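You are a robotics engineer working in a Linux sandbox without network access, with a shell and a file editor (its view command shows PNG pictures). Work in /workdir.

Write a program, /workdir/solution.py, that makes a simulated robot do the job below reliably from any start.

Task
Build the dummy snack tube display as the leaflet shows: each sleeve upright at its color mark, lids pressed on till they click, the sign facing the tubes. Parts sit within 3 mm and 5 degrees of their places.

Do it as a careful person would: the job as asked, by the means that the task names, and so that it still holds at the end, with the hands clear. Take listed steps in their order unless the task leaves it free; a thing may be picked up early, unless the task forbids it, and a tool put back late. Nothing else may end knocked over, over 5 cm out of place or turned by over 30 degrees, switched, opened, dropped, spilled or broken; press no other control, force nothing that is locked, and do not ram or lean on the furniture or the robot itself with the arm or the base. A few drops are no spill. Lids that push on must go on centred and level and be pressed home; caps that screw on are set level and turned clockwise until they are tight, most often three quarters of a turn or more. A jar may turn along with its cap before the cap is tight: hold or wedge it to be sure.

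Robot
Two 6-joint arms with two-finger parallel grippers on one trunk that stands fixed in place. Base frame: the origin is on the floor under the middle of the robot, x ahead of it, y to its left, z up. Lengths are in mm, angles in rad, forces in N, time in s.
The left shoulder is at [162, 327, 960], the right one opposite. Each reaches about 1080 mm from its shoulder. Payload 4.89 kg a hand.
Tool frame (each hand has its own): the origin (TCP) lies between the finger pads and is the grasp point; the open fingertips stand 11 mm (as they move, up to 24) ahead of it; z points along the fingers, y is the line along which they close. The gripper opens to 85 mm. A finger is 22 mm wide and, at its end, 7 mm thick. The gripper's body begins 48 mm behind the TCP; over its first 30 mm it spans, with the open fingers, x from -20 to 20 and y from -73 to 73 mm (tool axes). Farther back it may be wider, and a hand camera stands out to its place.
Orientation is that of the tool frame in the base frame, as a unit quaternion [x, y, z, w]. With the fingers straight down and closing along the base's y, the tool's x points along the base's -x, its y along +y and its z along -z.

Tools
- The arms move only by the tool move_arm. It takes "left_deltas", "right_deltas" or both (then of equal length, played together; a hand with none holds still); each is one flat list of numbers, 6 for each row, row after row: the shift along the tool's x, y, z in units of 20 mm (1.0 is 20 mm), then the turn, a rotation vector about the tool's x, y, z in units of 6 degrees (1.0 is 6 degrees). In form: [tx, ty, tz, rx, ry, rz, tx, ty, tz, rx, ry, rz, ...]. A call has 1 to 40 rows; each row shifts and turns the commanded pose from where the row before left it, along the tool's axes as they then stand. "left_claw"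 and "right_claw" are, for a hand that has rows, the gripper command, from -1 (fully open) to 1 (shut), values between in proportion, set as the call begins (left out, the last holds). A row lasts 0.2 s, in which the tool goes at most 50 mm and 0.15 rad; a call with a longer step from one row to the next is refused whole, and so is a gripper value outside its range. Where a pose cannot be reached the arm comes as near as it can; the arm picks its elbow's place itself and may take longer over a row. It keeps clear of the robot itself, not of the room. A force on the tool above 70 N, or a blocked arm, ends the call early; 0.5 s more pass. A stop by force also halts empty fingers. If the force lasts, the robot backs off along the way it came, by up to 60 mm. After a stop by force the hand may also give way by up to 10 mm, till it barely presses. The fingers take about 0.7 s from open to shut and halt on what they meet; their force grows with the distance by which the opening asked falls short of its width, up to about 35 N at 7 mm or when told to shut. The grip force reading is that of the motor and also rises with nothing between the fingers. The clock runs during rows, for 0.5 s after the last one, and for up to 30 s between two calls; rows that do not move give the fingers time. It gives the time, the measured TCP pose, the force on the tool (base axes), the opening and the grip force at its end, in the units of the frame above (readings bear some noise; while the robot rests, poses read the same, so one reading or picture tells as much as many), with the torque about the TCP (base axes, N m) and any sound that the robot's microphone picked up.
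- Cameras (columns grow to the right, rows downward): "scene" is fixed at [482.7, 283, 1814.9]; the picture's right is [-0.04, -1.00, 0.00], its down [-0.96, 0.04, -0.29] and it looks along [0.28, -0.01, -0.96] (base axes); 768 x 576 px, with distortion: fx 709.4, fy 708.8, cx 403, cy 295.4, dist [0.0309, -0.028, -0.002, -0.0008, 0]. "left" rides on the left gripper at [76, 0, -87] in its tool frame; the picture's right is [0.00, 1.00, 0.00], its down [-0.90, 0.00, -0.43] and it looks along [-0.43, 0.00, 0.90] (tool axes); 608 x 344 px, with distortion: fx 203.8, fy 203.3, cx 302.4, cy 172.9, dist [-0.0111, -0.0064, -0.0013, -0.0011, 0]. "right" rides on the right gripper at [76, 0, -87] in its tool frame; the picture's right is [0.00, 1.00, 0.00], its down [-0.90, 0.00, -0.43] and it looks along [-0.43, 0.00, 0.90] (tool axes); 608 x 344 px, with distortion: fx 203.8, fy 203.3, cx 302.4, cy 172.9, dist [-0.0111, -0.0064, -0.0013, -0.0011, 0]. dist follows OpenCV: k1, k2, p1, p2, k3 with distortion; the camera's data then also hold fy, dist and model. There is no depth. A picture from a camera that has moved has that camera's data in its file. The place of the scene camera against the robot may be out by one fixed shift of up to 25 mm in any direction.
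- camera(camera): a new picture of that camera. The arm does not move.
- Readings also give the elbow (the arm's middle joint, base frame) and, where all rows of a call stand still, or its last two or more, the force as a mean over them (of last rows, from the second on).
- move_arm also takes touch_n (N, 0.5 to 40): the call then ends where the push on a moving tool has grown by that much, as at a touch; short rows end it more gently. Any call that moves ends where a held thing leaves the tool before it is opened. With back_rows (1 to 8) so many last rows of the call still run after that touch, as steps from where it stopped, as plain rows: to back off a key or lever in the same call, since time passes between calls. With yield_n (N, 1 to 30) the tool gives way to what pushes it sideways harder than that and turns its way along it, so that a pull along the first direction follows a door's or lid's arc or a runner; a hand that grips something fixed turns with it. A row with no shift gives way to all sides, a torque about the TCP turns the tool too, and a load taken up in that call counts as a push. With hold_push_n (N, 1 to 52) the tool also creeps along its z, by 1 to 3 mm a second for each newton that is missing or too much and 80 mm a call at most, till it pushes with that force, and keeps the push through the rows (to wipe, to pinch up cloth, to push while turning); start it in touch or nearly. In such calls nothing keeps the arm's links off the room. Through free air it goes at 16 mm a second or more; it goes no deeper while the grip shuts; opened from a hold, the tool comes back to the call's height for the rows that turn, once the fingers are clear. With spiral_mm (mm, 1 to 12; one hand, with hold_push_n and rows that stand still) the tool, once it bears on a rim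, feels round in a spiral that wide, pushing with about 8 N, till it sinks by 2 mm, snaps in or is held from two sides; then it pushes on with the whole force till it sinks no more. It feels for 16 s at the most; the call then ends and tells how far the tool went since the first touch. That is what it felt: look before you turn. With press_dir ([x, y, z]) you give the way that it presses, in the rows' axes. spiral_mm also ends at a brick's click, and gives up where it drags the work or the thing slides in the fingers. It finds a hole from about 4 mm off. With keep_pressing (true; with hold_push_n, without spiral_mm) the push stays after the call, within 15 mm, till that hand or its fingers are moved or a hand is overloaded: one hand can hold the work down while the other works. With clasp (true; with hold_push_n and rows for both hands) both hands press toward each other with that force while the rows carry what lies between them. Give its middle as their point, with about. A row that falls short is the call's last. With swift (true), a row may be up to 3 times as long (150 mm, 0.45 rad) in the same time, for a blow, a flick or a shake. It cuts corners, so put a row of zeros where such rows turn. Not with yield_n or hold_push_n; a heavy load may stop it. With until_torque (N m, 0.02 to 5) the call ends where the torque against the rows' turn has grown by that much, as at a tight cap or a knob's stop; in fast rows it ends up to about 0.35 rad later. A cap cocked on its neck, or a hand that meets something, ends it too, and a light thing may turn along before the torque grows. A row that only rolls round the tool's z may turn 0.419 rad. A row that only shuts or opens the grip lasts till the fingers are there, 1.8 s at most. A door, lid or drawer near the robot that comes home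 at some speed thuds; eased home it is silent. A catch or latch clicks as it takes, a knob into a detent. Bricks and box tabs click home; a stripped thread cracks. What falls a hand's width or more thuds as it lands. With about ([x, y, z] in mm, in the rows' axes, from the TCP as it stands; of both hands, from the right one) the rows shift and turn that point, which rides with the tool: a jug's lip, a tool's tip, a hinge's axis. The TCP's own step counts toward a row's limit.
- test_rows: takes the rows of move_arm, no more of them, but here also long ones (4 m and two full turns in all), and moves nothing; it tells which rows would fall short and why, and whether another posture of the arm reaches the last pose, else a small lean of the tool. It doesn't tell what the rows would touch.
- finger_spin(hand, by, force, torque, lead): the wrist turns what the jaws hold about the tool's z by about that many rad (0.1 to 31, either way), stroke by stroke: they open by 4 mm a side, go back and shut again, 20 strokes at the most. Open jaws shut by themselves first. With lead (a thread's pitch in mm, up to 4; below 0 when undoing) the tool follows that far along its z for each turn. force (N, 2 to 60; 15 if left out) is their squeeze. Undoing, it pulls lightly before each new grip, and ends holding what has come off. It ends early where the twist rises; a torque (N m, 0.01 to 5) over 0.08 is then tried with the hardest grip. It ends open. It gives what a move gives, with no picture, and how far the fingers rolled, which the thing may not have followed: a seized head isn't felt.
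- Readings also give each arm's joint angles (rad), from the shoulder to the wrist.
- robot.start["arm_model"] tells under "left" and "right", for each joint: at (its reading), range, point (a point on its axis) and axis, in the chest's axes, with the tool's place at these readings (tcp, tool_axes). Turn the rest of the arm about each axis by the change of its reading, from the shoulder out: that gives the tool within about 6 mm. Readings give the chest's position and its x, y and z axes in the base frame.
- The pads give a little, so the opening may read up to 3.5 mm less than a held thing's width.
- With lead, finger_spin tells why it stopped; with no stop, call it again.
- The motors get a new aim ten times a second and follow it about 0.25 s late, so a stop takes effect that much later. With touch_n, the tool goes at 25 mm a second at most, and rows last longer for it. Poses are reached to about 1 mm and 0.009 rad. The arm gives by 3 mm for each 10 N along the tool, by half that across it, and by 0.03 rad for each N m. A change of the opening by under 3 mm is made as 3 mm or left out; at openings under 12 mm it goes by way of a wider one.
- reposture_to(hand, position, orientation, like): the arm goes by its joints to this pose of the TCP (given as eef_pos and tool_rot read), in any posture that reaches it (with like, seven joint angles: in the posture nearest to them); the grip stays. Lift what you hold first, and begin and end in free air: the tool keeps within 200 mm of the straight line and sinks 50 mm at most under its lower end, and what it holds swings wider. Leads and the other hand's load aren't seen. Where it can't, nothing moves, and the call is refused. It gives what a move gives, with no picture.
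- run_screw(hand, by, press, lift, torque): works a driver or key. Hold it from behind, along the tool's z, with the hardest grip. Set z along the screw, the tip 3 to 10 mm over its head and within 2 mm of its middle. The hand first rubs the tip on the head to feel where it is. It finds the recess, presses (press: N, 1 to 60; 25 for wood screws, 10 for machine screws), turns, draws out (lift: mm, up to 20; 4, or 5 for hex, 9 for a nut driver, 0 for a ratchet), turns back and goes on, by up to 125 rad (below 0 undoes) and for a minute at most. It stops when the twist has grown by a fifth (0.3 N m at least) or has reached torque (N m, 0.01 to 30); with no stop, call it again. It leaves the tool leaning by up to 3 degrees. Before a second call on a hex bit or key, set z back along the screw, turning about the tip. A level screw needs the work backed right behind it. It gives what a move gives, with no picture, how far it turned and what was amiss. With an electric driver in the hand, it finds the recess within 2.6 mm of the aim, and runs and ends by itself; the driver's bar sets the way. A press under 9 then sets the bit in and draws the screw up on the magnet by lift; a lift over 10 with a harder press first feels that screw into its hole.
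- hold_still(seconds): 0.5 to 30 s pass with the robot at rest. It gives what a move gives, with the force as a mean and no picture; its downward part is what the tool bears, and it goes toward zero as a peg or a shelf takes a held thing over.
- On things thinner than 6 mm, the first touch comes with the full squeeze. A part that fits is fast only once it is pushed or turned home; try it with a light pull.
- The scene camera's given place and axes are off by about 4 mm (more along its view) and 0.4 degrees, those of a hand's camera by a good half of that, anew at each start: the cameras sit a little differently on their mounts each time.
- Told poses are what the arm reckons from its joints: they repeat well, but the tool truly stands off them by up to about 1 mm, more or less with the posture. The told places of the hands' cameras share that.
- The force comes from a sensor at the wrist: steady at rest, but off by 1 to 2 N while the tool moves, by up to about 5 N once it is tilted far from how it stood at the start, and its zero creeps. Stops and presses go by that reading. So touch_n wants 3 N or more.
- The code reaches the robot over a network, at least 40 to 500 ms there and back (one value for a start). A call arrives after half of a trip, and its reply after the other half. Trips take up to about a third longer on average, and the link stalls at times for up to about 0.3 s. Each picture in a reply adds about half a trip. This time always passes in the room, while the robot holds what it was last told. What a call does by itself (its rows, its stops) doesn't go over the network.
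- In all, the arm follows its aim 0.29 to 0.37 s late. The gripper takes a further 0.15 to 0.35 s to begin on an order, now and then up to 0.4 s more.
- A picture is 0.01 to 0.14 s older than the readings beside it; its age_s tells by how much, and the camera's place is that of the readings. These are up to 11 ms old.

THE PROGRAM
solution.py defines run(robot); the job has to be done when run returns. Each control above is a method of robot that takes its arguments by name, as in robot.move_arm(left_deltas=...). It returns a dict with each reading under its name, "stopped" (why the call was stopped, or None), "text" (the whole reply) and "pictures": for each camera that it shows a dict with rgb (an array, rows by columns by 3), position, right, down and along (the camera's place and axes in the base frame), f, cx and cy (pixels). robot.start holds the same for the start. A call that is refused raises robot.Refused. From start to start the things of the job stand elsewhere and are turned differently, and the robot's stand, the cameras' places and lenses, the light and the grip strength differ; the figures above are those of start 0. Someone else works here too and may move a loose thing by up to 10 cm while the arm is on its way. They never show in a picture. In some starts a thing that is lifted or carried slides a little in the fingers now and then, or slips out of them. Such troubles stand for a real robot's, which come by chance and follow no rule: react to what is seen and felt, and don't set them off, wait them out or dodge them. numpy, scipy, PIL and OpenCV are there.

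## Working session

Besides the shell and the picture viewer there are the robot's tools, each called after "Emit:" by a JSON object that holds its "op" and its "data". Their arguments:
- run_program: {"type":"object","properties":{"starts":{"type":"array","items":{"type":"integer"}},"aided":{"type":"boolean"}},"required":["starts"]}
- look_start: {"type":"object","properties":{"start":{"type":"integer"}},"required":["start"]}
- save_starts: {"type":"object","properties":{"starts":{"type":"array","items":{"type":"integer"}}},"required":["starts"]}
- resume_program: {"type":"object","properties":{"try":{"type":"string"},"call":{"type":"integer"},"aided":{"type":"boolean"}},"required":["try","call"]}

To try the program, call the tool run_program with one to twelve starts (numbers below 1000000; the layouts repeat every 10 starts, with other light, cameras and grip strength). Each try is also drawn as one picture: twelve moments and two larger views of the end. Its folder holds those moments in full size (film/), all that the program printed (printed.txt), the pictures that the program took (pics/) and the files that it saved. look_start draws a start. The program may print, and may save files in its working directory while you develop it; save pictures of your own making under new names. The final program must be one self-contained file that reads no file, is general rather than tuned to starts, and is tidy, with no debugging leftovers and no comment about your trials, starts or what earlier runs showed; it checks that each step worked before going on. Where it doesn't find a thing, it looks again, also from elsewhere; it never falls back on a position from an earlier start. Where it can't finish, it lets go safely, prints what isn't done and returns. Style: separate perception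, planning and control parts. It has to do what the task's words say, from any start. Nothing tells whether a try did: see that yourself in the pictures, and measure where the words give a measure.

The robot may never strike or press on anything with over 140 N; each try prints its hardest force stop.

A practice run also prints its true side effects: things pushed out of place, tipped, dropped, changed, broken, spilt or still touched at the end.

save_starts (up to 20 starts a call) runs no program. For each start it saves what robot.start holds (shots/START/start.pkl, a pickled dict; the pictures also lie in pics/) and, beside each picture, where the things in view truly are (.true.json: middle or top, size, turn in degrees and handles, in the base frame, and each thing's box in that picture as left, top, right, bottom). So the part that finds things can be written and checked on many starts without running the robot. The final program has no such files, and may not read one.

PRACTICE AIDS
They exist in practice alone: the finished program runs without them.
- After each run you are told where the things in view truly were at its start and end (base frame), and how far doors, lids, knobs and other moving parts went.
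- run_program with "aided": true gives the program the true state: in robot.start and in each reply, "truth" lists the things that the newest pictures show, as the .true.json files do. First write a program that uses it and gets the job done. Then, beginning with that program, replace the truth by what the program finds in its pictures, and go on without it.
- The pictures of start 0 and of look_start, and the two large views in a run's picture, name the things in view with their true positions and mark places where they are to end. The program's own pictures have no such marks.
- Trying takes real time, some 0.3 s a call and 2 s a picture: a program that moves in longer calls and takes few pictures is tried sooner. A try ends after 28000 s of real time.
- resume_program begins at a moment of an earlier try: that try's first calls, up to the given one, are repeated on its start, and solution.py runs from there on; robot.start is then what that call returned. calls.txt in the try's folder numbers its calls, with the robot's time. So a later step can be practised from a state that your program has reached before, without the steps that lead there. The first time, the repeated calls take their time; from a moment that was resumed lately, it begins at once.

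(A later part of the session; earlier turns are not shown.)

```bash
cd /workdir/dev; cat p1_see.py
```

```text
# ======================================================================================
# Perception
# ======================================================================================

ANY_TINT = (0.0, 0.0, 0.0)
BRIGHT = (0.58, 0.58, 0.58)
DARK = (-0.58, -0.58, -0.58)
YELLOW = (0.55, 0.55, -0.63)
WARM = (0.71, 0.0, -0.71)
PINK = (0.71, -0.71, 0.0)
HUES = {"yellow": (42, 72, 0.18), "wood": (16, 54, 0.24), "green": (85, 170, 0.3), "pink": (300, 358, 0.3),
        "blue": (198, 245, 0.35)}     # from, to (degrees) and the least saturation
SLIVER = 0.015      # the angle under which a face's two edges run together


def camera_frame(picture):
    axes = np.array([picture["right"], picture["down"], picture["along"]], float).T
    return Frame(np.array(picture["position"], float), Rotation.from_matrix(axes).as_matrix())


@dataclass
class Calibration:
    """A camera's true frame in the told one, and by how much what it shows may still be out."""
    slack: float
    correction: Frame = ORIGIN


class View:
    """One picture with its camera."""

    def __init__(self, picture, calibration):
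        self.told, self.calibration = camera_frame(picture), calibration
        self.frame = self.told @ calibration.correction
        self.focal = np.array([picture["f"], picture.get("fy", picture["f"])], float)
        self.middle = np.array([picture["cx"], picture["cy"]], float)
        self.dist = np.array(picture.get("dist", np.zeros(5)), float)
        self.rgb = cv2.GaussianBlur(np.asarray(picture["rgb"], np.float32), (0, 0), 0.6)
        self.size = np.array(self.rgb.shape[1::-1])
        self.robot_depth = np.full(self.rgb.shape[:2], np.inf, np.float32)

    @cached_property
    def colors(self):
        """For each name of a colour, the pixels that have it."""
        hue, saturation, value = cv2.split(cv2.cvtColor(self.rgb / 255, cv2.COLOR_RGB2HSV))
        grey = saturation < 0.3
        dull = value[grey & (value > 0.1) & (value < 0.62) & np.isinf(self.robot_depth)]
        table = np.median(dull) if dull.size else 0.4
        found = {name: (hue > low) & (hue < high) & (saturation > least) & (value > 0.12)
                 for name, (low, high, least) in HUES.items()}
        glaring = value > 0.92
        found["wood"] &= (hue < 42) | (glaring & (saturation < 0.5))
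        found["yellow"] &= (saturation > 0.5) | (value > 0.75)
        wood, white = found["wood"], grey & (value > 1.5 * table)
        red = self.rgb[..., 0] > 1.19 * self.rgb[..., 1]
        bore = (wood & (value < 1.6 * table)) | (value < 0.5 * table)
        found.update({"grey": grey, "pale": grey & (value > 1.05 * table), "white": white, "table": grey & ~white,
                      "lit wood": wood & (value > table), "no wood": ~wood, "glare": grey & (value > 0.97),
                      "tube": np.logical_or.reduce([found[name] for name in COLORS] + [bore]),
                      "red": red, "print": red | found["yellow"] | wood})
        return found

    @cached_property
    def grain(self):
        """How clearly the picture changes along one direction, as the cosine and sine of twice its angle."""
        dx, dy = (cv2.Sobel(self.rgb, cv2.CV_32F, *order) / 8 for order in ((1, 0), (0, 1)))
        xx, yy, xy = (cv2.GaussianBlur(product.sum(-1), (0, 0), 0.8) for product in (dx * dx, dy * dy, dx * dy))
        return np.stack([xx - yy, 2 * xy], -1) / (xx + yy + 10.0 ** 2)[..., None]

    def lens(self, local):
        """Pixels of points given in the camera's frame."""
        flat = local[..., :2] / np.maximum(local[..., 2:], 5.0)
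        x, y = flat[..., 0], flat[..., 1]
        k1, k2, p1, p2, k3 = self.dist
        r2 = np.minimum(x * x + y * y, 4.0)
        gain = 1 + r2 * (k1 + r2 * (k2 + r2 * k3))
        near = r2 < 4.0
        bent = np.stack([x * gain + near * (2 * p1 * x * y + p2 * (r2 + 2 * x * x)),
                         y * gain + near * (p1 * (r2 + 2 * y * y) + 2 * p2 * x * y)], -1)
        return bent * self.focal + self.middle

    def pixels(self, points):
        return self.lens(self.frame.to_local(points))

    def error(self, places):
        """How well this picture tells the place of what stands there."""
        rays = self.frame.p - places
        return self.calibration.slack + 0.7 * (rays ** 2).sum(-1) / (self.focal[0] * np.maximum(rays[..., 2], 10))

    def inside(self, pixels, margin=2):
        return ((pixels >= margin) & (pixels <= self.size - 1 - margin)).all(-1)

    def at(self, image, pixels):
        """An image's values at the nearest pixels."""
        whole = np.clip(np.rint(pixels), 0, self.size - 1).astype(int)
        return image[whole[..., 1], whole[..., 0]]

    def _cover(self, depth, points, distance):
        local = self.frame.to_local(points)
        local = local[local[:, 2] > 10]
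        if len(local) >= 3:
            hull = cv2.convexHull(np.rint(np.clip(self.lens(local), -4000, 4000)).astype(np.int32))
            x, y, w, h = cv2.boundingRect(hull)
            window = depth[max(y, 0):max(y + h, 0), max(x, 0):max(x + w, 0)]
            if window.size:
                mask = np.zeros(window.shape, np.uint8)
                cv2.fillConvexPoly(mask, hull - (max(x, 0), max(y, 0)), 1)
                window[(mask > 0) & (window > distance)] = distance

    def mask_robot(self, balls):
        """Marks what the robot hides, given as balls (x, y, z, radius)."""
        angles = np.arange(10) * np.pi / 5
        for *centre, radius in balls:
            ray = centre - self.frame.p
            if np.linalg.norm(ray) > radius + 10:
                side = unit(np.cross(ray, self.frame.R[:, 0]))
                ring = np.outer(np.cos(angles), side) + np.outer(np.sin(angles), unit(np.cross(ray, side)))
                self._cover(self.robot_depth, centre + 1.08 * radius * ring, np.linalg.norm(ray) - radius - 80)

    def depth_of(self, things):
        """For each pixel, how far away the robot or the nearest of these things is."""
        depth = self.robot_depth.copy()
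        for thing in things:
            if thing.kind != "stand":
                self._cover(depth, thing.surface(), np.linalg.norm(thing.centre - self.frame.p))
        return cv2.erode(depth, np.ones((5, 5), np.uint8))

    def unhidden(self, local, depth):
        pixels = self.lens(local)
        return (self.inside(pixels) & (local[..., 2] > 20)
                & (np.linalg.norm(local, axis=-1) < self.at(depth, pixels)))

    def find_edges(self, pixels, normals, tints, reach):
        """Looks along each normal for an edge whose inner side has more of the tint.

        Returns the edges' offsets in pixels, their strengths and how much brighter their inner sides are.
        """
        steps = np.arange(-math.ceil(2 * reach) - 2, math.ceil(2 * reach) + 3) / 2
        along = normals[:, ::-1] * [1, -1]
        profile = 0.0
        for aside in (-1.0, 0.0, 1.0):
            samples = (pixels + aside * along)[:, None] + steps[:, None] * normals[:, None]
            profile = profile + cv2.remap(self.rgb, samples.astype(np.float32), None, cv2.INTER_CUBIC,
                                          borderMode=cv2.BORDER_REPLICATE) / 3
        fall = profile[:, :-2] - profile[:, 2:]
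        contrast = np.linalg.norm(fall, axis=-1)
        tinted = np.maximum(np.einsum("nsc,nc->ns", fall, tints) - 1.0, 0)
        strength = np.where(tints.any(1)[:, None], np.sqrt(tinted * contrast), contrast)
        before, here, after = strength[:, :-2], strength[:, 1:-1], strength[:, 2:]
        places = steps[2:-2]
        merit = np.where((here >= before) & (here > after) & (here > 4),
                         np.sqrt(np.abs(here)) * np.exp(-(places / reach) ** 2), 0)
        rows, best = np.arange(len(pixels)), merit.argmax(1)
        a, b, c = before[rows, best], here[rows, best], after[rows, best]
        offsets = places[best] + 0.25 * np.clip((c - a) / np.maximum(2 * b - a - c, 1e-6), -1, 1)
        return offsets, np.where(merit[rows, best] > 0, b, 0.0), fall[rows, best + 1].mean(-1)


@dataclass
class Outline:
    """Points on a thing's edges in its own frame, each with the edge's direction, the way out
    of the thing, the tint of its inner side and whether it is in sight."""
    points: np.ndarray
    tangents: np.ndarray
    outward: np.ndarray
    tints: np.ndarray
    in_sight: np.ndarray

    @staticmethod
    def joined(pieces):
        """Each piece is a tuple of the five fields, broadcast to (eyes, points)."""
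        columns = [[np.broadcast_to(value, piece[4].shape + (3,)) for value in piece[:4]] + [piece[4]]
                   for piece in pieces]
        return Outline(*(np.concatenate(column, axis=1) for column in zip(*columns)))

    def first(self, keep):
        """The kept points of the first eye."""
        return Outline(*(value[0][keep] for value in vars(self).values()))


def ring_edge(eyes, count, radius, z, upper, lower, tint, crease=None, below=None):
    """A round edge between two faces, whose normals rise by the given degrees.

    The tint holds where the edge is a contour. Where both faces are in sight, the edge is left
    out unless its upper side's tint is given as the crease, and the face below is no mere sliver.
    """
    angles = (np.arange(count) + 0.5) * 2 * np.pi / count
    radial = np.stack([np.cos(angles), np.sin(angles), 0 * angles], 1)
    points = radius * radial + z * UP
    rays = eyes[:, None] - points

    def normal(degrees):
        return math.cos(math.radians(degrees)) * radial + math.sin(math.radians(degrees)) * UP

    over, under = (rays * normal(upper)).sum(-1), (rays * normal(lower)).sum(-1)
    both, in_sight = (over > 0) & (under > 0), (over > 0) != (under > 0)
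    if crease:
        in_sight |= both & (under * (below or 1e3) > SLIVER * (rays ** 2).sum(-1))
    middle = (upper + lower) / 2
    return (points, np.cross(UP, radial), np.where(both[..., None], normal(middle - 90), normal(middle)),
            np.where(both[..., None], crease or tint, tint), in_sight)


def side_edges(eyes, count, radius, low, high, tint):
    """The two lines along which a cylinder's side turns away from the eye."""
    distance = np.hypot(eyes[:, 0], eyes[:, 1])
    spread = np.arccos(np.clip(radius / np.maximum(distance, 1e-6), 0, 1))
    angles = np.arctan2(eyes[:, 1], eyes[:, 0])[:, None] + spread[:, None] * np.repeat([-1, 1], count)
    radial = np.stack([np.cos(angles), np.sin(angles), 0 * angles], -1)
    heights = np.tile(low + (high - low) * (np.arange(count) + 0.5) / count, 2)
    in_sight = np.broadcast_to((distance > 1.3 * radius)[:, None], angles.shape)
    return radius * radial + heights[:, None] * UP, UP, radial, tint, in_sight


def line_edge(eyes, spacing, a, b, outward, tint, face=UP, unless=None):
    """A straight edge of a face. It is left out where the face across it (unless) shows as a sliver."""
    a, b, face = np.array(a, float), np.array(b, float), np.array(face, float)
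    count = max(1, round((np.linalg.norm(b - a) - 4) / spacing))
    points = (a + b) / 2 + np.outer((np.arange(count) + 0.5) / count - 0.5, b - a - 4 * unit(b - a))
    rays = eyes[:, None] - points
    in_sight = unit(rays) @ face > 0.08
    if unless:
        width = (rays @ np.array(outward, float)) * unless / (rays ** 2).sum(-1)
        in_sight &= (width < 0) | (width > SLIVER)
    return points, unit(b - a), np.array(outward, float), tint, in_sight


def rectangle_edges(eyes, spacing, middle, half, z, tint, sides=(0, 1, 2, 3), unless=None):
    corners = [(middle[0] + sx * half[0], middle[1] + sy * half[1], z)
               for sx, sy in ((-1, -1), (1, -1), (1, 1), (-1, 1), (-1, -1))]
    outward = [(0, -1, 0), (1, 0, 0), (0, 1, 0), (-1, 0, 0)]
    return [line_edge(eyes, spacing, corners[i], corners[i + 1], outward[i], tint, unless=unless) for i in sides]


def face_edges(eyes, spacing, kind, side, tint, stripe=0.0):
    """The edges of a card's front (side -1) or back below a stripe along its top, the bottom one first."""
    width, thickness, height = np.array(BOXES[kind]) - stripe * UP
    corners = [(x * width / 2, side * thickness / 2, z * height) for x, z in ((-1, 0), (1, 0), (1, 1), (-1, 1), (-1, 0))]
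    outward = [(0, 0, -1), (1, 0, 0), (0, 0, 1), (-1, 0, 0)]
    return [line_edge(eyes, spacing, a, b, out, tint, (0, side, 0)) for a, b, out in zip(corners, corners[1:], outward)]


def unless_behind(eyes, piece, radius, low, high):
    """An edge without those points that a cylinder about the axis hides."""
    points = piece[0]
    rays = eyes[:, None] - points
    shares = [np.maximum((z - points[..., 2]) / (rays[..., 2] + 1e-6), 0) for z in (low, high)]
    enters, leaves = np.minimum(*shares), np.maximum(*shares)
    nearest = np.clip(-(points * rays)[..., :2].sum(-1) / ((rays[..., :2] ** 2).sum(-1) + 1e-6), enters, leaves)
    passes = np.linalg.norm((points + nearest[..., None] * rays)[..., :2], axis=-1) < radius
    return piece[:4] + (piece[4] & ~(passes & (leaves > 0)),)


def round_edges(kind, eyes, n, aloft):
    """The sides of weights and lids mirror what is below, so other edges show when they are aloft."""
    radius, top = SHAPES[kind].radius, SHAPES[kind].height
    if kind == "weight":
        knob = [ring_edge(eyes, n if aloft else n // 2, KNOB_TOP_RADIUS, top, 90, 40, ANY_TINT, ANY_TINT),
                side_edges(eyes, n // 16, KNOB_RADIUS, DISC_HEIGHT, top - 3, ANY_TINT)]
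        rim = ring_edge(eyes, n, radius, DISC_HEIGHT, 90, 0, ANY_TINT, ANY_TINT)
        pieces = [unless_behind(eyes, piece, radius, 0.0, DISC_HEIGHT) for piece in knob]
        pieces += [unless_behind(eyes, rim, KNOB_RADIUS, DISC_HEIGHT, top),
                   ring_edge(eyes, n, radius, 0.0, -18 if aloft else -90, -90, ANY_TINT, ANY_TINT)]
    elif kind == "core":
        pieces = [ring_edge(eyes, n, CORE_TOP_RADIUS, top, 90, 30, WARM, ANY_TINT),
                  ring_edge(eyes, n, radius, top - CORE_TAPER, 30, 0, WARM, BRIGHT, top),
                  ring_edge(eyes, n, radius, 0.0, 0, -90, WARM),
                  ring_edge(eyes, n // 2, CORE_BORE, 0.0, -90, -90, BRIGHT, BRIGHT),
                  side_edges(eyes, n // 4, radius, 0.0, top - CORE_TAPER, WARM)]
    elif kind == "sleeve":
        pieces = [ring_edge(eyes, n, radius, top, 90, 0, ANY_TINT, ANY_TINT),
                  ring_edge(eyes, n, SLEEVE_BORE, top, 90, 90, DARK, DARK),
                  ring_edge(eyes, n, radius - 0.8, SLEEVE_BAND, 0, 0, DARK, DARK, top),
                  side_edges(eyes, n // 4, radius, SLEEVE_BAND, top, ANY_TINT)]
    else:
        pieces = [ring_edge(eyes, n, radius, top, 90, 0, YELLOW, *((ANY_TINT,) if aloft else (BRIGHT, top))),
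                  ring_edge(eyes, n, radius, 0.0, -12 if aloft else 0, -90, YELLOW),
                  side_edges(eyes, n // 16, radius, 0.0, top, YELLOW)]
    return pieces


def straight_edges(kind, eyes, spacing):
    if kind == "stand":
        pieces = rectangle_edges(eyes, spacing, (0, 0), STAND_HALF, STAND_HEIGHT, BRIGHT, unless=STAND_HEIGHT)
        pieces += rectangle_edges(eyes, spacing, (0, SLOT_Y), SLOT_HALF, STAND_HEIGHT, DARK)
        for x in POCKET_X:
            pieces += rectangle_edges(eyes, spacing, (x, MARK_Y), MARK_HALF, STAND_HEIGHT, DARK, (1, 2, 3))
    elif kind == "leaflet":
        pieces = face_edges(eyes, 3 * spacing, kind, -1, BRIGHT)
    elif kind == "sign":
        pieces = face_edges(eyes, spacing, kind, -1, PINK, SIGN_STRIPE) + face_edges(eyes, spacing, kind, 1, ANY_TINT)
        pieces += rectangle_edges(eyes, spacing, (0, 0), (SIGN_HALF, BOXES[kind][1] / 2), SIGN_HEIGHT, BRIGHT, (0, 2))
    else:       # the rest, with the sign in it
        pieces = rectangle_edges(eyes, spacing, (0, 0), REST_HALF, REST_HEIGHT, WARM)
        pieces = [piece[:4] + (piece[4] & (piece[0][:, 1] * eyes[:, 1:2] > -3000),) for piece in pieces]
        for side in (-1, 1):
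            pieces += [(piece[0] + REST_FLOOR * UP,) + piece[1:4] + (piece[4] | (np.abs(unit(eyes)[:, 1:2]) < 0.1),)
                       for piece in face_edges(eyes, 2 * spacing, "sign", side, ANY_TINT)[1:]]
    return pieces


def outline(kind, eyes, density=1.0, aloft=False):
    """The edges of a kind of thing, as seen from each of some places in its own frame."""
    if kind in SHAPES:
        return Outline.joined(round_edges(kind, eyes, round(64 * density), aloft))
    return Outline.joined(straight_edges(kind, eyes, 3.0 / density))


class Sighting:
    """The edges of one thing in one view, found near where they are expected, but for those that are in a socket."""

    def __init__(self, view, kind, depth, socket=None, aloft=False):
        self.view, self.kind, self.depth, self.socket, self.aloft = view, kind, depth, socket, aloft

    def search(self, pose, reach):
        """The pose is the thing's frame in the camera's."""
        edges = outline(self.kind, pose.inverse().p[None], aloft=self.aloft)
        local = pose.to_world(edges.points[0])
        sunk = self.socket is not None and self.socket.distance(self.view.frame.to_world(local)) < 1
        edges = edges.first(edges.in_sight[0] & self.view.unhidden(local, self.depth) & np.logical_not(sunk))
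        self.points = edges.points
        pixels = self.view.lens(pose.to_world(edges.points))
        normals = unit(self.view.lens(pose.to_world(edges.points + 0.2 * edges.tangents)) - pixels)[:, ::-1] * [1, -1]
        out = self.view.lens(pose.to_world(edges.points + 0.2 * edges.outward)) - pixels
        self.normals = normals * np.where((normals * out).sum(1) < 0, -1, 1)[:, None]
        offsets = strengths = brighter = np.zeros(0)
        if len(pixels):
            offsets, strengths, brighter = self.view.find_edges(pixels, self.normals, edges.tints, reach)
        self.glow = np.tanh(brighter / 30)
        self.found = pixels + offsets[:, None] * self.normals
        self.trust = strengths ** 2 / (strengths ** 2 + 12.0 ** 2)

    def errors(self, pose, glow=0.0):
        """In pixels along the normals. Bright things look wider by the glow."""
        return ((self.view.lens(pose.to_world(self.points)) - self.found) * self.normals).sum(1) + glow * self.glow


@dataclass
class Fit:
    values: np.ndarray
    match: float            # the share of the edges in sight that were found where they belong
    count: int


def adjust(sightings, model, spread, reaches):
    """Fits values, each near zero within its spread, so that the edges meet those in the pictures.

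    For the values, the model gives each sighting's (pose, glow).
    """
    spread = np.array(spread, float)
    values = np.zeros(len(spread))

    def errors(at):
        return np.concatenate([s.errors(*placed) for s, placed in zip(sightings, model(at))])

    for reach in reaches:
        for sighting, (pose, _) in zip(sightings, model(values)):
            sighting.search(pose, reach)
        trust, error = np.concatenate([s.trust for s in sightings]), errors(values)
        slopes = np.stack([(errors(values + 0.01 * step) - error) * 100 for step in np.diag(spread)], 1)
        move = np.zeros(len(spread))
        for scale in np.array([0.6, 0.4, 0.3, 0.3]) * reach:
            weights = 1.5 * trust / (1 + ((error + slopes @ move) / scale) ** 2) ** 2
            information = slopes.T @ (weights[:, None] * slopes) + np.eye(len(spread))
            move = -np.linalg.solve(information, slopes.T @ (weights * error) + values / spread)
        values = values + move * spread
    match = (trust * (np.abs(errors(values)) < 0.8)).sum() / max(len(trust), 1)
    return Fit(values, match, len(trust))


@dataclass
class Probe:
    """Points of a thing, in its own frame, that show a colour, if they are seen from their side."""
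    points: np.ndarray
    color: str
    facing: tuple = (0, 0, 0)
    least_cosine: float = -1.0


def probes(kind):
    if kind == "stand":
        around = np.r_[grid((-152, 152), (-40, 0, 40), [12]), grid((-110, -40, 40, 110), (-77, 77), [12])]
        return [Probe(grid((-128, -44, 44, 128), (-38, 0, 32), [STAND_HEIGHT]), "white"), Probe(around, "table")]
    if kind == "leaflet":
        row = np.linspace(-198, 198, 9)
        return [Probe(np.r_[grid(row, [0], [12]), grid((-200, 200), [0], (60, 110, 160, 210))], "white"),
                Probe(np.r_[grid(row, [-10], [-12]), grid((-224, 224), [0], (10, 40))], "table")]
    if kind == "rest":
        around = np.r_[grid((-74, 74), (-20, 20), [12]), grid((-45, 0, 45), (-44, 44), [12])]
        halves = [Probe(grid((-52, -18, 18, 52), [18 * side], [REST_HEIGHT]), "wood", (0, side, 0), -0.03)
                  for side in (-1, 1)]
        return halves + [Probe(around, "no wood"),
                         Probe(grid((-88, 0, 88), [0], (35, 100, 170)), "print", (0, -1, 0), 0.15),
                         Probe(grid((-88, 0, 88), [0], (35, 100, 170)), "grey", (0, 1, 0), 0.15)]
    radius, top = SHAPES[kind].radius, SHAPES[kind].height
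    ring = 0.7 * radius * np.array([heading(angle) for angle in np.arange(6) * np.pi / 3])
    if kind == "weight":
        return [Probe(ring + DISC_HEIGHT * UP, "pale")]
    color = {"core": "lit wood", "sleeve": "tube", "lid": "yellow"}[kind]
    return [Probe(np.r_[ring + (top - 3) * UP, ring + 0.4 * top * UP], color)]


def color_scores(view, kind, places, axes, depth, glare=False):
    """For each place, how well the picture's colours suit a thing that stands there.

    The axes hold for all places, or there are some for each. With glare, washed-out pixels suit too.
    """
    scores = np.ones(len(places))
    for probe in probes(kind):
        local = view.frame.to_local(places[:, None] + probe.points @ np.swapaxes(axes, -1, -2))
        seen, pixels = view.unhidden(local, depth), view.lens(local)
        suits = view.at(view.colors[probe.color], pixels) | (glare and view.at(view.colors["glare"], pixels))
        share = (suits & seen).sum(1) / np.maximum(seen.sum(1), 0.6 * len(probe.points))
        facing = (unit(view.frame.p - places) * (axes @ probe.facing)).sum(-1) > probe.least_cosine
        scores *= np.where(facing, share, 1.0)
    return scores


def edge_scores(view, kind, places, axes, depth, aloft=False):
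    """The same for the directions of the picture's edges. Also gives the share of the outline in sight."""
    scores, shares = [], []
    for some in np.array_split(np.arange(len(places)), len(places) // 1500 + 1):
        own = axes if axes.ndim == 2 else axes[some]
        edges = outline(kind, ((view.frame.p - places[some])[:, None] @ own)[:, 0], 0.4, aloft)
        to_camera = np.swapaxes(own, -1, -2) @ view.frame.R
        local = view.frame.to_local(places[some])[:, None] + edges.points @ to_camera
        pixels = view.lens(local)
        x, y = np.moveaxis(unit(view.lens(local + 0.3 * edges.tangents @ to_camera) - pixels), -1, 0)
        seen = edges.in_sight & view.unhidden(local, depth)
        grain = view.at(view.grain, pixels)
        agreement = ((y * y - x * x) * grain[..., 0] - 2 * x * y * grain[..., 1]) * seen
        count = np.maximum(edges.in_sight.sum(1), 1)
        scores.append(agreement.sum(1) / np.maximum(seen.sum(1), 0.6 * count))
        shares.append(seen.sum(1) / count)
    return np.concatenate(scores), np.concatenate(shares)


def find(view, kind, ground, depth, tilt=0.0, count=4):
    """The likeliest frames of a kind of thing that rests on some of the ground's points, with their scores."""
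    is_round = kind in SHAPES
    step = {"leaflet": 0.04, "stand": 0.07, "rest": 0.1}.get(kind, 0.17)
    yaws = [0.0] if is_round and abs(math.sin(tilt)) < 0.1 else np.arange(0, 2 * np.pi, step)
    pixels = view.pixels(ground + Thing(kind, resting(kind, np.zeros(3), 0.0, tilt)).centre)
    nearby = cv2.blur(view.colors[probes(kind)[0].color].astype(np.float32), (21, 21))
    ground = ground[view.inside(pixels, -20) & (view.at(nearby, pixels) > 0.1)]
    tries = []
    for yaw in yaws:
        origin = resting(kind, np.zeros(3), yaw, tilt)
        colors = color_scores(view, kind, ground + origin.p, origin.R, depth)
        likely = colors > 0.35
        edges = edge_scores(view, kind, ground[likely] + origin.p, origin.R, depth)[0]
        tries.append(np.c_[colors[likely] * (0.2 + edges), ground[likely], np.full(len(edges), yaw)])
    tries = np.vstack(tries)
    found = []
    while len(tries) and len(found) < count:
        best = tries[tries[:, 0].argmax()]
        tries = tries[np.linalg.norm(tries[:, 1:3] - best[1:3], axis=1) > (30 if is_round else 70)]
        found.append(climb(view, kind, best[1:4], best[4], tilt, depth, len(yaws) > 1 and step))
    return sorted(found, key=lambda pair: -pair[0])


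def climb(view, kind, place, yaw, tilt, depth, yaw_step):
    """Betters a rough place and yaw on ever finer grids. Returns (score, frame)."""
    turns = (0, np.pi) if kind in ("stand", "rest") else (0,)
    for size in (4.0, 2.0, 1.0) if kind not in SHAPES else (1.5, 0.7):
        places, tries = place + grid(*[np.arange(-3, 4) * size] * 2, [0]), []
        for angle in yaw + np.add.outer(turns, np.arange(-3, 4) * yaw_step * size / 8 if yaw_step else [0]).ravel():
            origin = resting(kind, np.zeros(3), angle, tilt)
            scores = (edge_scores(view, kind, places + origin.p, origin.R, depth)[0]
                      * np.sqrt(color_scores(view, kind, places + origin.p, origin.R, depth)))
            tries.append((scores.max(), scores.argmax(), angle))
        score, index, yaw = max(tries)
        place = places[index]
    return score, resting(kind, place, yaw, tilt)


def swarm(views, depths, kind, centres, directions):
    """Breeds guesses at a round part's middle and axis toward what suits several views. Returns its best frame."""
    random, half = np.random.default_rng(0), SHAPES[kind].height / 2
    for scatter in (9.0, 7.0, 5.0, 4.0, 3.0, 2.0, 1.5, 1.0, 0.0):
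        axes = axes_along(directions)
        places = centres - half * axes[..., 2]
        colors = sum(color_scores(view, kind, places, axes, depth) for view, depth in zip(views, depths))
        likely = np.argsort(-colors)[:3000]
        edges = sum(edge_scores(view, kind, places[likely], axes[likely], depth)[0] for view, depth in zip(views, depths))
        best = likely[np.argsort(-colors[likely] * (0.25 + edges / len(views)))[:35]]
        parents = np.resize(best, 700)
        noise = random.normal(0, scatter, (700, 6)) * random.random((700, 1)) * (np.arange(700) >= len(best))[:, None]
        centres, directions = centres[parents] + noise[:, :3], axes[parents, :, 2] + noise[:, 3:] / 30
    return Frame(places[best[0]], axes[best[0]])
```

```bash
cd /workdir/dev; cat p1_world.py
```

```text
def small_motion(values):
    return Frame(np.array(values[:3], float), turn(values[3:6]))


def refit(sightings, frame, pivot, spread, reaches=(4.0, 2.5, 1.5, 1.5)):
    """Fits a thing's frame to its edges. Returns the frame and the fit.

    The spread tells how far it may shift along and turn about the pivot's axes, and the glow.
    """
    free = np.flatnonzero(spread)

    def placed(values):
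        full = np.zeros(7)
        full[free] = values
        return pivot @ small_motion(full) @ pivot.inverse() @ frame, full[6]

    def model(values):
        moved, glow = placed(values)
        return [(sighting.view.frame.inverse() @ moved, glow) for sighting in sightings]

    fit = adjust(sightings, model, np.array(spread, float)[free], reaches)
    return placed(fit.values)[0], fit


def rate(view, kind, frame, depth):
    """How well a thing with this frame suits the picture, and the share of its outline that is in sight."""
    edges, share = edge_scores(view, kind, frame.p[None], frame.R, depth)
    return edges[0] * math.sqrt(color_scores(view, kind, frame.p[None], frame.R, depth, glare=True)[0]), share[0]


def facing_pixels(view, frame, points, normals, depth, least_cosine=0.08):
    """The pixels of those of a thing's points that are in sight and face the camera."""
    local = view.frame.to_local(frame.to_world(points))
    facing = (unit(frame.to_local(view.frame.p) - points) * normals).sum(-1) > least_cosine
    return view.lens(local[view.unhidden(local, depth) & facing])


def color_counts(view, frame, points, normals, depth):
    """How many of those show each of the sleeves' colours."""
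    pixels = facing_pixels(view, frame, points, normals, depth)
    return np.array([view.at(view.colors[name], pixels).sum() for name in COLORS], float)


def side_colors(view, sleeve, depth, heights=(20, 35, 50, 65, 75)):
    normals = np.array([heading(angle) for angle in np.arange(36) * np.pi / 18 for _ in heights])
    points = SHAPES["sleeve"].radius * normals + np.outer(np.tile(heights, 36), UP)
    return color_counts(view, sleeve.frame, points, normals, depth)


def end_evidence(view, part, depth):
    """How clearly a picture shows that a part lies this way round, not end for end; 1 or -1 is clear.

    A sleeve has a silver band round its foot, a core has a dark bore in its foot.
    """
    top, evidence = SHAPES[part.kind].height, 0.0
    if part.kind == "sleeve":
        at_top, at_foot = (side_colors(view, part, depth, heights).max() for heights in ((top - 2.5, top - 4), (2.5, 4)))
        evidence = (at_top - at_foot) / 30
    ring = np.array([heading(angle) for angle in np.arange(12) * np.pi / 6])
    for z, side in ((0.0, -1), (top, 1)) if part.kind == "core" else ():
        middle, rim = (view.at(view.rgb, facing_pixels(view, part.frame, radius * ring + z * UP, side * UP, depth, 0.2))
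                       for radius in (CORE_BORE - 6, CORE_BORE + 6))
        if min(len(middle), len(rim)) > 8:
            evidence += side * math.tanh((middle.mean() / (rim.mean() + 1) - 0.86) / 0.1)
    return evidence


FOUND = 0.6         # the least score of a thing that is found anew
FAINT = 0.35        # the same, where nothing better is found
STILL_THERE = 0.42  # the least score of a thing that is seen where it is expected
PART_HEIGHT = 86.0  # no part stands taller on the table


class World:
    """What is known of the table, kept up to date from the pictures."""

    def __init__(self):
        self.table_z = NOMINAL_TABLE_Z
        self.cameras = {"scene": Calibration(30.0), "left": Calibration(2.5), "right": Calibration(2.5)}
        self.stand = self.leaflet = self.rest = self.sign = None
        self.stand_home = None          # the stand's frame as measured from many sides
        self.marks = None               # the colour at each pocket
        self.loose = []                 # the parts that are not yet in the display
        self.stacks = ([], [], [])      # the parts at each pocket, from the bottom up
        self.held = self.holder = self.grip = None      # a thing, the hand's name, its frame in the tool's
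        self.last_seen = None           # the place of the thing that was last missed
        self.fell_from = 0.0            # the height of its top over the table
        self.ruled_out = []             # (kind, place) of what looked like a part and was none
        self.trodden = []               # places on which things have stood: the table spans them

    def things(self, without=()):
        every = [self.stand, self.leaflet, self.rest, self.sign, *self.loose, *itertools.chain(*self.stacks)]
        return [thing for thing in every if thing and thing is not self.held and thing not in without]

    def lacking(self, kind):
        """How many parts of a kind are unaccounted for."""
        return 3 - sum(thing.kind == kind for thing in itertools.chain(self.loose, *self.stacks))

    def is_complete(self):
        return self.stand and self.sign and not any(self.lacking(kind) for kind in SHAPES)

    def headroom(self):
        """The height over the table below which there may be something that is not where it is thought to be."""
        if not (self.sign and self.sign.sure):
            return SIGN_HEIGHT + 40
        if self.marks is None or self.is_complete() and all(part.sure for part in self.loose):
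            return PART_HEIGHT + 18
        return max(PART_HEIGHT + STAND_HEIGHT, self.fell_from) + 15

    def open_pockets(self, kind):
        """Those at which a part of this kind comes next."""
        return [index for index, stack in enumerate(self.stacks) if len(stack) == list(SHAPES).index(kind)]

    def pocket(self, index):
        """The middle of a pocket's floor."""
        return self.stand.frame.to_world([POCKET_X[index], POCKET_Y, STAND_HEIGHT - POCKET_DEPTH])

    def seat(self, index, kind):
        """Where the foot of the next part at a pocket belongs: centred on the part that is there."""
        stack = self.stacks[index]
        middle = stack[-1].frame.p if stack else self.pocket(index)
        return np.r_[middle[:2], self.pocket(index)[2] + SHAPES[kind].seat]

    def slot(self):
        """The frame of the sign once it is home."""
        return self.stand.frame @ Frame(np.array([0.0, SLOT_Y, STAND_HEIGHT - SLOT_DEPTH]))

    def ground(self, step, near=None, within=750.0):
        """A grid of points on the table's plane, or on the stand where that is."""
        if self.stand is None:
            return grid(np.arange(350, 1200, step), np.arange(-1150, 1150, step), [self.table_z])
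        offsets = grid(*[np.arange(-within, within, step)] * 2, [0])
        return self.ground_under((self.stand.frame.p if near is None else near)
                                 + offsets[np.linalg.norm(offsets, axis=1) < within])

    def ground_under(self, points, inset=0.0):
        """The points of the table, or of the stand's top, under these."""
        below = points * [1, 1, 0] + self.table_z * UP
        return below + np.multiply.outer(self.stand.distance(below + STAND_HEIGHT / 2 * UP) < -inset, STAND_HEIGHT * UP)

    def stands_free(self, part):
        """Whether a part stands upright on the table."""
        return part.frame.tilt < 0.01 and abs(part.frame.p[2] - self.table_z) < 1.5

    def move_stand(self, frame):
        """The parts in the display go along."""
        change = frame @ self.stand.frame.inverse()
        for thing in [self.stand, *itertools.chain(*self.stacks)]:
            thing.frame = change @ thing.frame

    def take_up(self, thing, holder, grip):
        self.held, self.holder, self.grip = thing, holder, grip

    def let_go(self):
        """Takes note that the held thing is out of the fingers, and returns it."""
        thing = self.held
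        self.held = self.holder = self.grip = None
        return thing

    def doubt(self, thing):
        """Takes note that a thing may have been moved, or have fallen from where it was."""
        thing.sure, self.last_seen = False, thing.centre
        self.fell_from = thing.surface()[:, 2].max() - self.table_z

    def stack(self, part, index):
        part.sure = True
        self.loose.remove(part)
        self.stacks[index].append(part)

    def unstack(self, index):
        self.loose.append(self.stacks[index].pop())
        self.doubt(self.loose[-1])

    # ---- finding what is not known

    def survey(self, view, least=FOUND):
        """Looks for all that is unaccounted for."""
        if self.stand is None:
            self.stand = self._find_one(view, "stand", self.ground(8.0))
            if self.stand is None:
                return
        if self.leaflet is None:
            self.leaflet = self._find_one(view, "leaflet", self.ground(12.0, within=600.0), LEAFLET_LEAN)
        if self.rest is None and self.sign is None:
            ground = self.ground(7.0)
            self.rest = self._find_one(view, "rest", ground[ground[:, 2] < self.table_z + 1], least=0.55)
            self.sign = self.rest and Thing("sign", self.rest.frame.shifted(REST_FLOOR * UP), self.rest.error)
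        self._find_parts(view, least)

    def _find_one(self, view, kind, ground, tilt=0.0, least=0.65):
        found = find(view, kind, ground, view.depth_of(self.things()), tilt, 3)
        return Thing(kind, found[0][1], view.error(found[0][1].p)) if found and found[0][0] > least else None

    def _find_parts(self, view, least):
        """Once the work has begun, parts may have fallen over, and what is found wants a closer look.

        A poorer likeness will do near the place where a thing was missed.
        """
        begun, depth, ground = self.marks is not None, view.depth_of(self.things()), self.ground(4.0)
        ground = ground[view.error(ground) < view.calibration.slack + 4.5]
        found = [(score + 0.2 * (self.last_seen is not None and math.dist(frame.p[:2], self.last_seen[:2]) < 200),
                  Thing(kind, frame, view.error(frame.p) + 1, not begun))
                 for kind in SHAPES if self.lacking(kind) for tilt in (0.0,) + begun * FALLEN_TILTS[kind]
                 for score, frame in find(view, kind, ground, depth, tilt, self.lacking(kind) + 4)]
        for score, part in sorted(found, key=lambda pair: -pair[0]):
            crowded = any(thing.distance(part.centre) < 6 for thing in self.things())
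            ruled_out = any(kind == part.kind and np.linalg.norm(place - part.centre) < 40 for kind, place in self.ruled_out)
            if score < least or not self.lacking(part.kind) or crowded or ruled_out:
                continue
            self.measure(view, part)
            if not begun:
                self.trodden.append(part.frame.p)
            elif part.color and part.color in [thing.color for thing in self.things()]:
                continue
            self.loose.append(part)

    def locate(self, part, views):
        """Finds how a doubted part lies, near where it was. If it is not there, it is unaccounted for."""
        kind, shape = part.kind, SHAPES[part.kind]
        stacked = [other for other in itertools.chain(*self.stacks) if other.kind != kind]
        depths = [view.depth_of(self.things([part, *stacked])) for view in views]
        tries = []
        for rough in self._rough_frames(part, views, depths):
            for frame in (rough, rough @ upside_down(shape.height))[:1 + (shape.height > 40)]:
                guess = Thing(kind, frame, 1.0)
                guess.frame = refit([Sighting(view, kind, depth) for view, depth in zip(views, depths)], frame,
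                                    Frame(guess.centre, frame.R), [3, 3, 3, 0.1, 0.1, 0, 0.3], (3.0, 2.0, 1.5, 1.5))[0]
                tries.append((self._credit(guess, views, depths), guess))
        score, guess = max(tries, key=lambda pair: pair[0])
        if score < STILL_THERE:
            self.loose.remove(part)
            self.ruled_out.append((kind, part.centre))
            return False
        part.error, part.sure, part.votes = 1.0, True, guess.votes
        self.ruled_out.clear()
        for index in self.open_pockets(kind):
            if self.is_seated(guess, index):
                part.frame = Frame(np.r_[guess.frame.p[:2], self.seat(index, kind)[2]])
                self.stack(part, index)
                return True
        part.frame = self._settled(guess, views, depths)
        return True

    def check_ends(self, part, views):
        """Turns a part's frame end for end if the views show it so. Tells whether they are clear about that."""
        evidence = sum(end_evidence(view, part, view.depth_of(self.things([part]))) for view in views)
        if evidence < 0:
            part.frame = part.frame @ upside_down(SHAPES[part.kind].height)
        return abs(evidence) > 0.6

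    def is_seated(self, part, index):
        """Whether a part is home at a pocket. A weight on the pocket's rim is only a little higher, at one side."""
        off = part.frame.p - self.seat(index, part.kind)
        highest = off[2] + SHAPES[part.kind].radius * math.sin(part.frame.tilt)
        return (part.upright and np.linalg.norm(off) < 3.5 and (part.kind != "weight" or highest < 2.6)
                and (part.kind != "sleeve" or part.color == self.marks[index]))

    def _rough_frames(self, part, views, depths):
        """Frames that suit the views: bred from ways to rest, to be seated or to lean, and from any pose at all."""
        kind, ground = part.kind, self.ground(4.0, part.centre, 135.0)
        groups = [[frame for view, depth in zip(views, depths) for _, frame in find(view, kind, ground, depth, tilt, 2)]
                  for tilt in (0.0,) + FALLEN_TILTS[kind]]
        groups += [[Frame(self.seat(index, kind)) for index in self.open_pockets(kind)],
                   [frame for frame in leaning(kind, self.stand) if math.dist(frame.p[:2], part.centre[:2]) < 150]]
        for group in filter(None, groups):
            yield swarm(views, depths, kind, np.array([Thing(kind, frame).centre for frame in group]),
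                        np.array([frame.R[:, 2] for frame in group]))
        random = np.random.default_rng(0)
        centres = np.r_[part.centre[:2], self.table_z] + random.uniform((-90, -90, 8), (90, 90, 160), (30000, 3))
        yield swarm(views, depths, kind, centres, random.normal(size=centres.shape))

    def _credit(self, guess, views, depths):
        """How well a guess at a part suits the views; nothing if it can't be so.

        Glare may wash out an upright part in one of the views. Any other pose has to suit them all.
        """
        if guess.kind == "lid" and guess.frame.tilt > np.pi / 2:
            guess.frame = guess.frame @ upside_down(SHAPES["lid"].height)
        points = guess.surface()
        sunk = (np.maximum(self.ground_under(points, 4.0)[:, 2] - POCKET_DEPTH, self.table_z) - points[:, 2]).max()
        seated = any(self.is_seated(guess, index) for index in self.open_pockets(guess.kind))
        known = any(other.kind == guess.kind and other.sure and other.distance(guess.centre) < 3 for other in self.things())
        if known or not seated and sunk > (3.5 if guess.kind == "weight" else 5):
            return 0.0
        scores, shares = np.array(sorted(rate(view, guess.kind, guess.frame, depth) for view, depth in zip(views, depths))).T
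        score = np.average(scores, weights=np.minimum(np.arange(len(scores)) + 0.5, 1))
        if guess.frame.tilt > 0.2:
            score = (scores[shares > 0.6] + 0.15).min(initial=score)
        if guess.kind == "sleeve":
            guess.votes = sum(side_colors(view, guess, depth) for view, depth in zip(views, depths))
            if guess.color is None:
                return 0.0
        return score + 0.15 * math.tanh(sum(end_evidence(view, guess, depth) for view, depth in zip(views, depths)))

    def _settled(self, part, views, depths):
        """A part's frame, set right on the ground if the views agree with that."""
        kind, frame = part.kind, Frame(part.frame.p, axes_along(part.frame.R[:, 2]))
        for tilt in (0.0, np.pi / 2, np.pi):
            rested = Thing(kind, resting(kind, self.ground_under(part.centre), frame.yaw, tilt))
            askew, gap = abs(frame.tilt - tilt), np.linalg.norm(rested.centre - part.centre)
            if askew < 0.15 and gap < 7:
                rested.frame = refit([Sighting(view, kind, depth) for view, depth in zip(views, depths)], rested.frame,
                                     Frame(rested.centre), [4, 4, 0, 0, 0, 0.1 * math.sin(tilt), 0.3])[0]
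                poorer = self._credit(part, views, depths) - self._credit(rested, views, depths)
                if poorer < 0.05 or askew < 0.07 and gap < 2.5:
                    return rested.frame
        return frame

    # ---- following what is known

    def measure(self, view, part, least_share=0.45):
        """Fits a resting part anew. Tells whether it is there, or None if too little of it is in sight."""
        depth, error = view.depth_of(self.things([part])), view.error(part.frame.p)
        if rate(view, part.kind, part.frame, depth)[1] < least_share:
            return None
        slack = 1.5 * max(min(part.error, 5.0), min(error, 5.0)) + 1
        pixels = slack * view.focal[0] / np.linalg.norm(part.centre - view.frame.p)
        frame, fit = refit([Sighting(view, part.kind, depth)], part.frame, Frame(part.centre),
                           [slack, slack, 0, 0, 0, 0 if part.upright else 0.1, 0.3], (np.clip(pixels, 3, 7), 2.5, 1.5, 1.5))
        score, share = rate(view, part.kind, frame, depth)
        if score < STILL_THERE and (fit.match < 0.55 or error > 1.5):
            return False if share > 0.75 and score < 0.25 and fit.match < 0.45 else None
        if error <= part.error + 0.3 or np.linalg.norm(frame.p - part.frame.p) > slack:
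            part.frame, part.error = frame, error
        if part.kind == "sleeve":
            part.votes = part.votes + side_colors(view, part, depth)
        return True

    def review(self, view):
        """Checks the loose parts that are well in sight, doubting those that are gone. Returns those seen."""
        seen = []
        for part in self.loose:
            near = part is not self.held and part.sure and view.error(part.frame.p) < view.calibration.slack + 4
            there = self.measure(view, part) if near else None
            if there:
                seen.append(part)
            elif there is False:
                self.doubt(part)
        return seen

    def measure_stand(self, view, also=()):
        """Fits the stand anew in a hand's view. Tells whether it is seen.

        Unless the picture clearly shows that it has moved, it is taken to be near its home.
        """
        depth, home = view.depth_of(self.things() + list(also)), self.stand_home
        if home:
            frame, fit = self._fit_stand(view, depth, home, [1.2, 1.2, 0.5, 0, 0, 0.005])
            moved = np.abs(Thing("stand", frame).surface() - Thing("stand", home).surface()).max()
            if fit.count > 25 and fit.match > (0.45 if moved < 2 else 0.7):
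                self.move_stand(frame)
                self.stand_home = frame if moved > 3 else home
            if fit.count <= 25 or fit.match > 0.45:
                return True
        places = grid(*[np.arange(-130, 131, 8.0)] * 2, [0]) + self.stand.frame.p
        roughs = [self.stand.frame] + [frame for _, frame in find(view, "stand", places, depth, 0.0, 2)]
        frame, fit = max((self._fit_stand(view, depth, rough, [3, 3, 1 if home else 4, 0, 0, 0.02]) for rough in roughs),
                         key=lambda pair: pair[1].match * (pair[1].count > 40))
        if fit.count <= 40 or fit.match < 0.7:
            return False
        self.move_stand(frame)
        self.stand_home = home and frame
        return True

    @staticmethod
    def _fit_stand(view, depth, rough, slack):
        return refit([Sighting(view, "stand", depth)], rough, rough, slack + [0.3], (6.0, 3.0, 2.0, 1.5, 1.5))

    def register(self, view, slack):
        """Corrects the place of a view's camera by the stand. Tells whether that is seen well enough."""
        rough, depth = view.frame, view.depth_of(self.things() + [self.held] * bool(self.held))
        fit = adjust([Sighting(view, "stand", depth)],
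                     lambda values: [((rough @ small_motion(values)).inverse() @ self.stand.frame, values[6])],
                     [slack] * 3 + [0.005] * 3 + [0.3], (4.0, 3.0, 2.0, 1.5))
        if fit.match > 0.45:
            view.frame = rough @ small_motion(fit.values)
        return fit.match > 0.45

    def calibrate_hand(self, name, views):
        """Fits the true place of a hand's camera to several views of the stand; the first time also the stand's."""
        stand, first = self.stand.frame, self.stand_home is None
        sightings = [Sighting(view, "stand", view.depth_of(self.things())) for view in views]

        def placed(values):
            return Frame(stand.p + values[:3], turn_z(values[3]) @ stand.R)

        def model(values):
            frame, correction = placed(values), small_motion(values[4:10])
            return [((view.told @ correction @ small_motion(own)).inverse() @ frame, own[6])
                    for view, own in zip(views, values[10:].reshape(-1, 7))]

        of_stand = [6, 6, 6, 0.03] if first else [0.01, 0.01, 0.01, 0.0001]
        of_camera, of_view = [3, 3, 3, 0.006, 0.006, 0.006], [0.2, 0.2, 0.2, 0.0007, 0.0007, 0.0007, 0.4]
        fit = adjust(sightings, model, of_stand + of_camera + of_view * len(views), (9.0, 6.0, 3.0, 2.0, 1.5, 1.5))
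        if fit.match < (0.87 if first else 0.75):
            return False
        self.cameras[name] = Calibration(0.0 if first else 1.0, small_motion(fit.values[4:10]))
        self.move_stand(placed(fit.values))
        self.stand_home, self.table_z = self.stand.frame, self.stand.frame.p[2]
        for view in views:
            view.frame, view.calibration = view.told @ self.cameras[name].correction, self.cameras[name]
        return True

    def align_scene(self, view, stand_as_seen):
        """Corrects the scene camera, and all that it has found, by the stand's true place."""
        shift = self.stand.frame.p - stand_as_seen
        for thing in self.things([self.stand]):
            thing.frame, thing.error = thing.frame.shifted(shift), 4.0
        rough = view.frame = view.frame.shifted(shift)
        self.register(view, 15.0)
        self.cameras["scene"] = view.calibration = Calibration(2.0, view.told.inverse() @ view.frame)
        for thing, tilt in [(self.leaflet, LEAFLET_LEAN), (self.rest, 0.0)] + [(part, 0.0) for part in self.loose]:
            if thing:
                ray = rough.to_local(thing.centre) @ view.frame.R.T
                place = view.frame.p + ray * (thing.centre[2] - view.frame.p[2]) / ray[2]
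                thing.frame = resting(thing.kind, np.r_[place[:2], self.table_z], thing.frame.yaw, tilt)
        if self.rest:
            self.sign.frame = self.rest.frame.shifted(REST_FLOOR * UP)
        self.trodden = [thing.frame.p for thing in self.things()]

    def read_marks(self, views):
        counts = np.zeros((3, len(COLORS)))
        for view in views:
            depth = view.depth_of(self.things())
            for index, x in enumerate(POCKET_X):
                points = grid(x + np.linspace(-20, 20, 5), MARK_Y + np.array([-2, 2]), [STAND_HEIGHT])
                counts[index] += color_counts(view, self.stand.frame, points, UP, depth)
        order = max(itertools.permutations(range(3)), key=lambda order: counts[range(3), order].sum())
        if (counts[range(3), order] > 5).sum() >= 2:
            self.marks = [COLORS[index] for index in order]
        return self.marks

    def measure_held(self, view, tool):
        """Sees whether the held part has slid or turned between the pads, and how. Tells whether it is seen.

        A slide is believed only if it suits the picture clearly better, a turn the more so, above all a lid's.
        """
        kind, before, depth = self.held.kind, tool @ self.grip, view.depth_of([])
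        pads, slack = tool @ Frame(np.array([0.0, 0.0, 8.0])), np.array([2, 0.3, 2, 0.004, 0.025, 0])

        def fitted(frame, shares, doubt):
            sighting = Sighting(view, kind, depth, self.stand, aloft=True)
            frame, fit = refit([sighting], frame, pads, [*slack * shares, 0.3], (2.5, 2.0, 1.5, 1.5))
            return fit.match - doubt - (1.2 if kind == "lid" else 0.3) * angle_between(frame, before), fit.match, frame

        def slid(angle):
            tipped = before.turned(angle * tool.R[:, 1], pads.p)
            places = tipped.p + grid(np.arange(-15, 16, 1.5), [0], np.arange(-12, 25, 1.5)) @ tool.R.T
            return Frame(places[edge_scores(view, kind, places, tipped.R, depth, aloft=True)[0].argmax()], tipped.R)

        tries = [unmoved := fitted(before, [0.2, 1, 0.2, 1, 0.15, 1], 0.0)]
        if unmoved[1] < 0.8:
            tries += [fitted(frame, [1, 1, 1, 1, 0.1, 1], 0.05) for frame in (before, slid(0.0))]
            tries += [fitted(slid(angle), 1, 0.1) for angle in np.radians(np.arange(-33, 34, 3))]
        _, match, frame = best = max(tries, key=lambda fit: fit[0])
        if match > 0.28 and best is not unmoved:
            self.grip = tool.inverse() @ frame
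        self.held.frame = tool @ self.grip
        return match > 0.28

    def measure_held_sign(self, view, tool):
        """The same for the sign. Held off its middle, it is much more likely to turn than to slide."""
        before, pads = tool @ self.grip, tool @ Frame(PAD)
        sighting = Sighting(view, "sign", view.depth_of(self.things()), self.stand, aloft=True)
        slides = [np.zeros(3)] + [way * before.R[:, axis] for axis in (0, 2) for way in (-8, -4, 4, 8)]

        def fitted(angle, slide):
            frame, fit = refit([sighting], before.turned(angle * tool.R[:, 1], pads.p).shifted(slide), pads,
                               [0.7, 0.8, 0.7, 0.003, 0.015 if angle else 0.004, 0.003, 0.3], (2.5, 2.0, 1.5, 1.5))
            doubt = 0.08 * bool(angle) + 0.3 * abs(angle) + 0.17 * slide.any()
            return fit.match * (fit.count > 40) - doubt, frame

        score, frame = unmoved = fitted(0.0, slides[0])
        if score < 0.6:
            score, frame = max((fitted(angle, slide) for angle in np.radians(np.arange(-15, 16, 1.5)) for slide in slides),
                               key=lambda fit: fit[0])
        if score > max(unmoved[0], 0.25):
            self.grip = between_pads(tool.inverse() @ frame)
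        self.held.frame = tool @ self.grip

    def measure_placed(self, view, part, index):
        """Fits a part that has just been let go at a pocket. Tells whether it is seen in its place.

        Glare may wash out most of a weight's edges against the white stand.
        """
        depth = view.depth_of([thing for thing in self.things([part])
                               if np.linalg.norm((thing.frame.p - part.frame.p)[:2]) > 20])
        slack, least = (0.4, 0.15) if part.kind == "weight" else (1.5, 0.3)
        frame, fit = refit([Sighting(view, part.kind, depth)], part.frame, Frame(part.centre),
                           [slack, slack, slack / 2, 0, 0, 0, 0.3], (3.5, 2.0, 1.5, 1.5))
        part.frame = frame
        return (min(edge_scores(view, part.kind, frame.p[None], frame.R, depth)[0][0], fit.match) > least
                and np.linalg.norm(frame.p - self.pocket(index) - SHAPES[part.kind].seat * UP) < 4.0)

    def measure_sign(self, views):
        """Fits the upright sign to some views, turning its frame round if it faces the other way."""
        sign = self.sign
        depths = [view.depth_of(self.things([sign])) for view in views]
        points = grid(np.linspace(-85, 85, 8), [0], np.linspace(30, 170, 6))
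        redness = 0.0
        for view, depth, side in [(*pair, side) for pair in zip(views, depths) for side in (-1, 1)]:
            pixels = facing_pixels(view, sign.frame, points, np.array([0, side, 0]), depth, 0.2)
            redness -= side * (view.at(view.colors["red"], pixels).sum() - 0.25 * len(pixels))
        frame = sign.frame if redness >= 0 else sign.frame @ standing(0, 0, 0, np.pi)
        sightings = [Sighting(view, "sign", depth, self.stand) for view, depth in zip(views, depths)]
        slack = sign.error + 2
        reaches = (12.0, 8.0, 5.0, 3.0, 2.0, 1.5) if slack > 4 else (4.0, 2.5, 1.5)
        tries = [refit(sightings, frame.turned(lean * frame.R[:, 0], frame.p), frame,
                       [slack, slack, slack / 4, 0.04, slack / 400, slack / 150, 0], reaches)
                 for lean in (0.0, 0.018, -0.018, 0.036, -0.036, 0.054, -0.054)]
        frame, fit = max(tries, key=lambda pair: pair[1].match)
        if abs(redness) < 4 or fit.match < 0.35 or fit.count < 60:
            return False
        sign.frame, sign.error, sign.sure = frame, 1.0, True
        return True

    def sign_is_gone(self, view):
        """Whether a view shows that the sign is no longer where it was measured."""
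        sighting, frame = Sighting(view, "sign", view.depth_of(self.things([self.sign])), self.stand), self.sign.frame
        fit = refit([sighting], frame, frame, [1.5, 1.5, 0.5, 0.005, 0.002, 0.005, 0.3], (4.0, 2.0, 1.5))[1]
        return fit.count > 30 and fit.match < 0.5

    def sign_is_in_slot(self):
        ends = np.array([[-SIGN_HALF, 0, 0], [SIGN_HALF, 0, 0]])
        return (np.abs(self.slot().to_local(self.sign.frame.to_world(ends)) - ends) < (4.5, 5.0, 6.0)).all()

    def sign_lean(self):
        """How far the middle of the sign in its slot is off toward the stand's back."""
        return self.slot().to_local(self.sign.frame.to_world(SIGN_HEIGHT * UP))[1] / 2
```

```bash
cd /workdir/runs; for d in 0[1-4]*_start*; do [ -f $d/trace.txt ] || continue; grep -q FAULT $d/trace.txt && continue; awk -v d=$d '/^== /{n++; k=$3} /grip_sign|fetch_sign/{k="sign"} /^--- step.*sign/{s=1} /^!!.*(left the tool|left the fingers)/{o=o" "k"#"n} END{if(n>=12||s) print d, "lifts",n, (s?"S":"-"), o}' $d/trace.txt; done | awk '{split($1,a,"_"); printf "%s:%s%s", a[1], substr(a[2],6), $4; for(i=5;i<=NF;i++) printf " %s",$i; printf " | "}'; echo; cat ../tmp/synth2.txt | wc -l;  grep -E "FAIL|x[0-9]|short|Error" ../tmp/synth2.txt | cut -c1-220
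```

```text
013:20S | 017:22S | 017:23S [654.3#1 | 017:25S | 017:26S [785.9#6 [678.#13 | 017:27S | 017:28S [#4 | 017:29S | 018:24S | 018:25S | 019:24 | 020:24 | 021:30S weight#1 core#6 | 021:32S | 021:34S weight#1 | 021:35S | 021:36S | 021:37S | 021:38S | 021:39S | 025:38 | 026:40S | 026:41S | 026:42S | 026:43S | 026:44S | 026:45S | 026:46S sleeve#8 sleeve#9 sleeve#10 sleeve#11 | 026:48- sleeve#7 sleeve#8 sleeve#10 sleeve#11 sleeve#12 sleeve#14 | 031:48S | 032:44S | 032:47S | 032:49S | 038:46S | 040:50S | 041:60S | 041:61S | 041:62S | 041:63S | 041:64S | 041:65S | 041:66S | 041:67S weight#1 weight#3 weight#4 | 041:68S | 041:69S | 042:65S | 042:66S | 042:67S | 045:93 | 
5
1002 FAIL st735,566@134 sg1010,223@-101 l8 r3  13s setting up the sign: the sign can't be taken x10; Not done: the sign. x1
```

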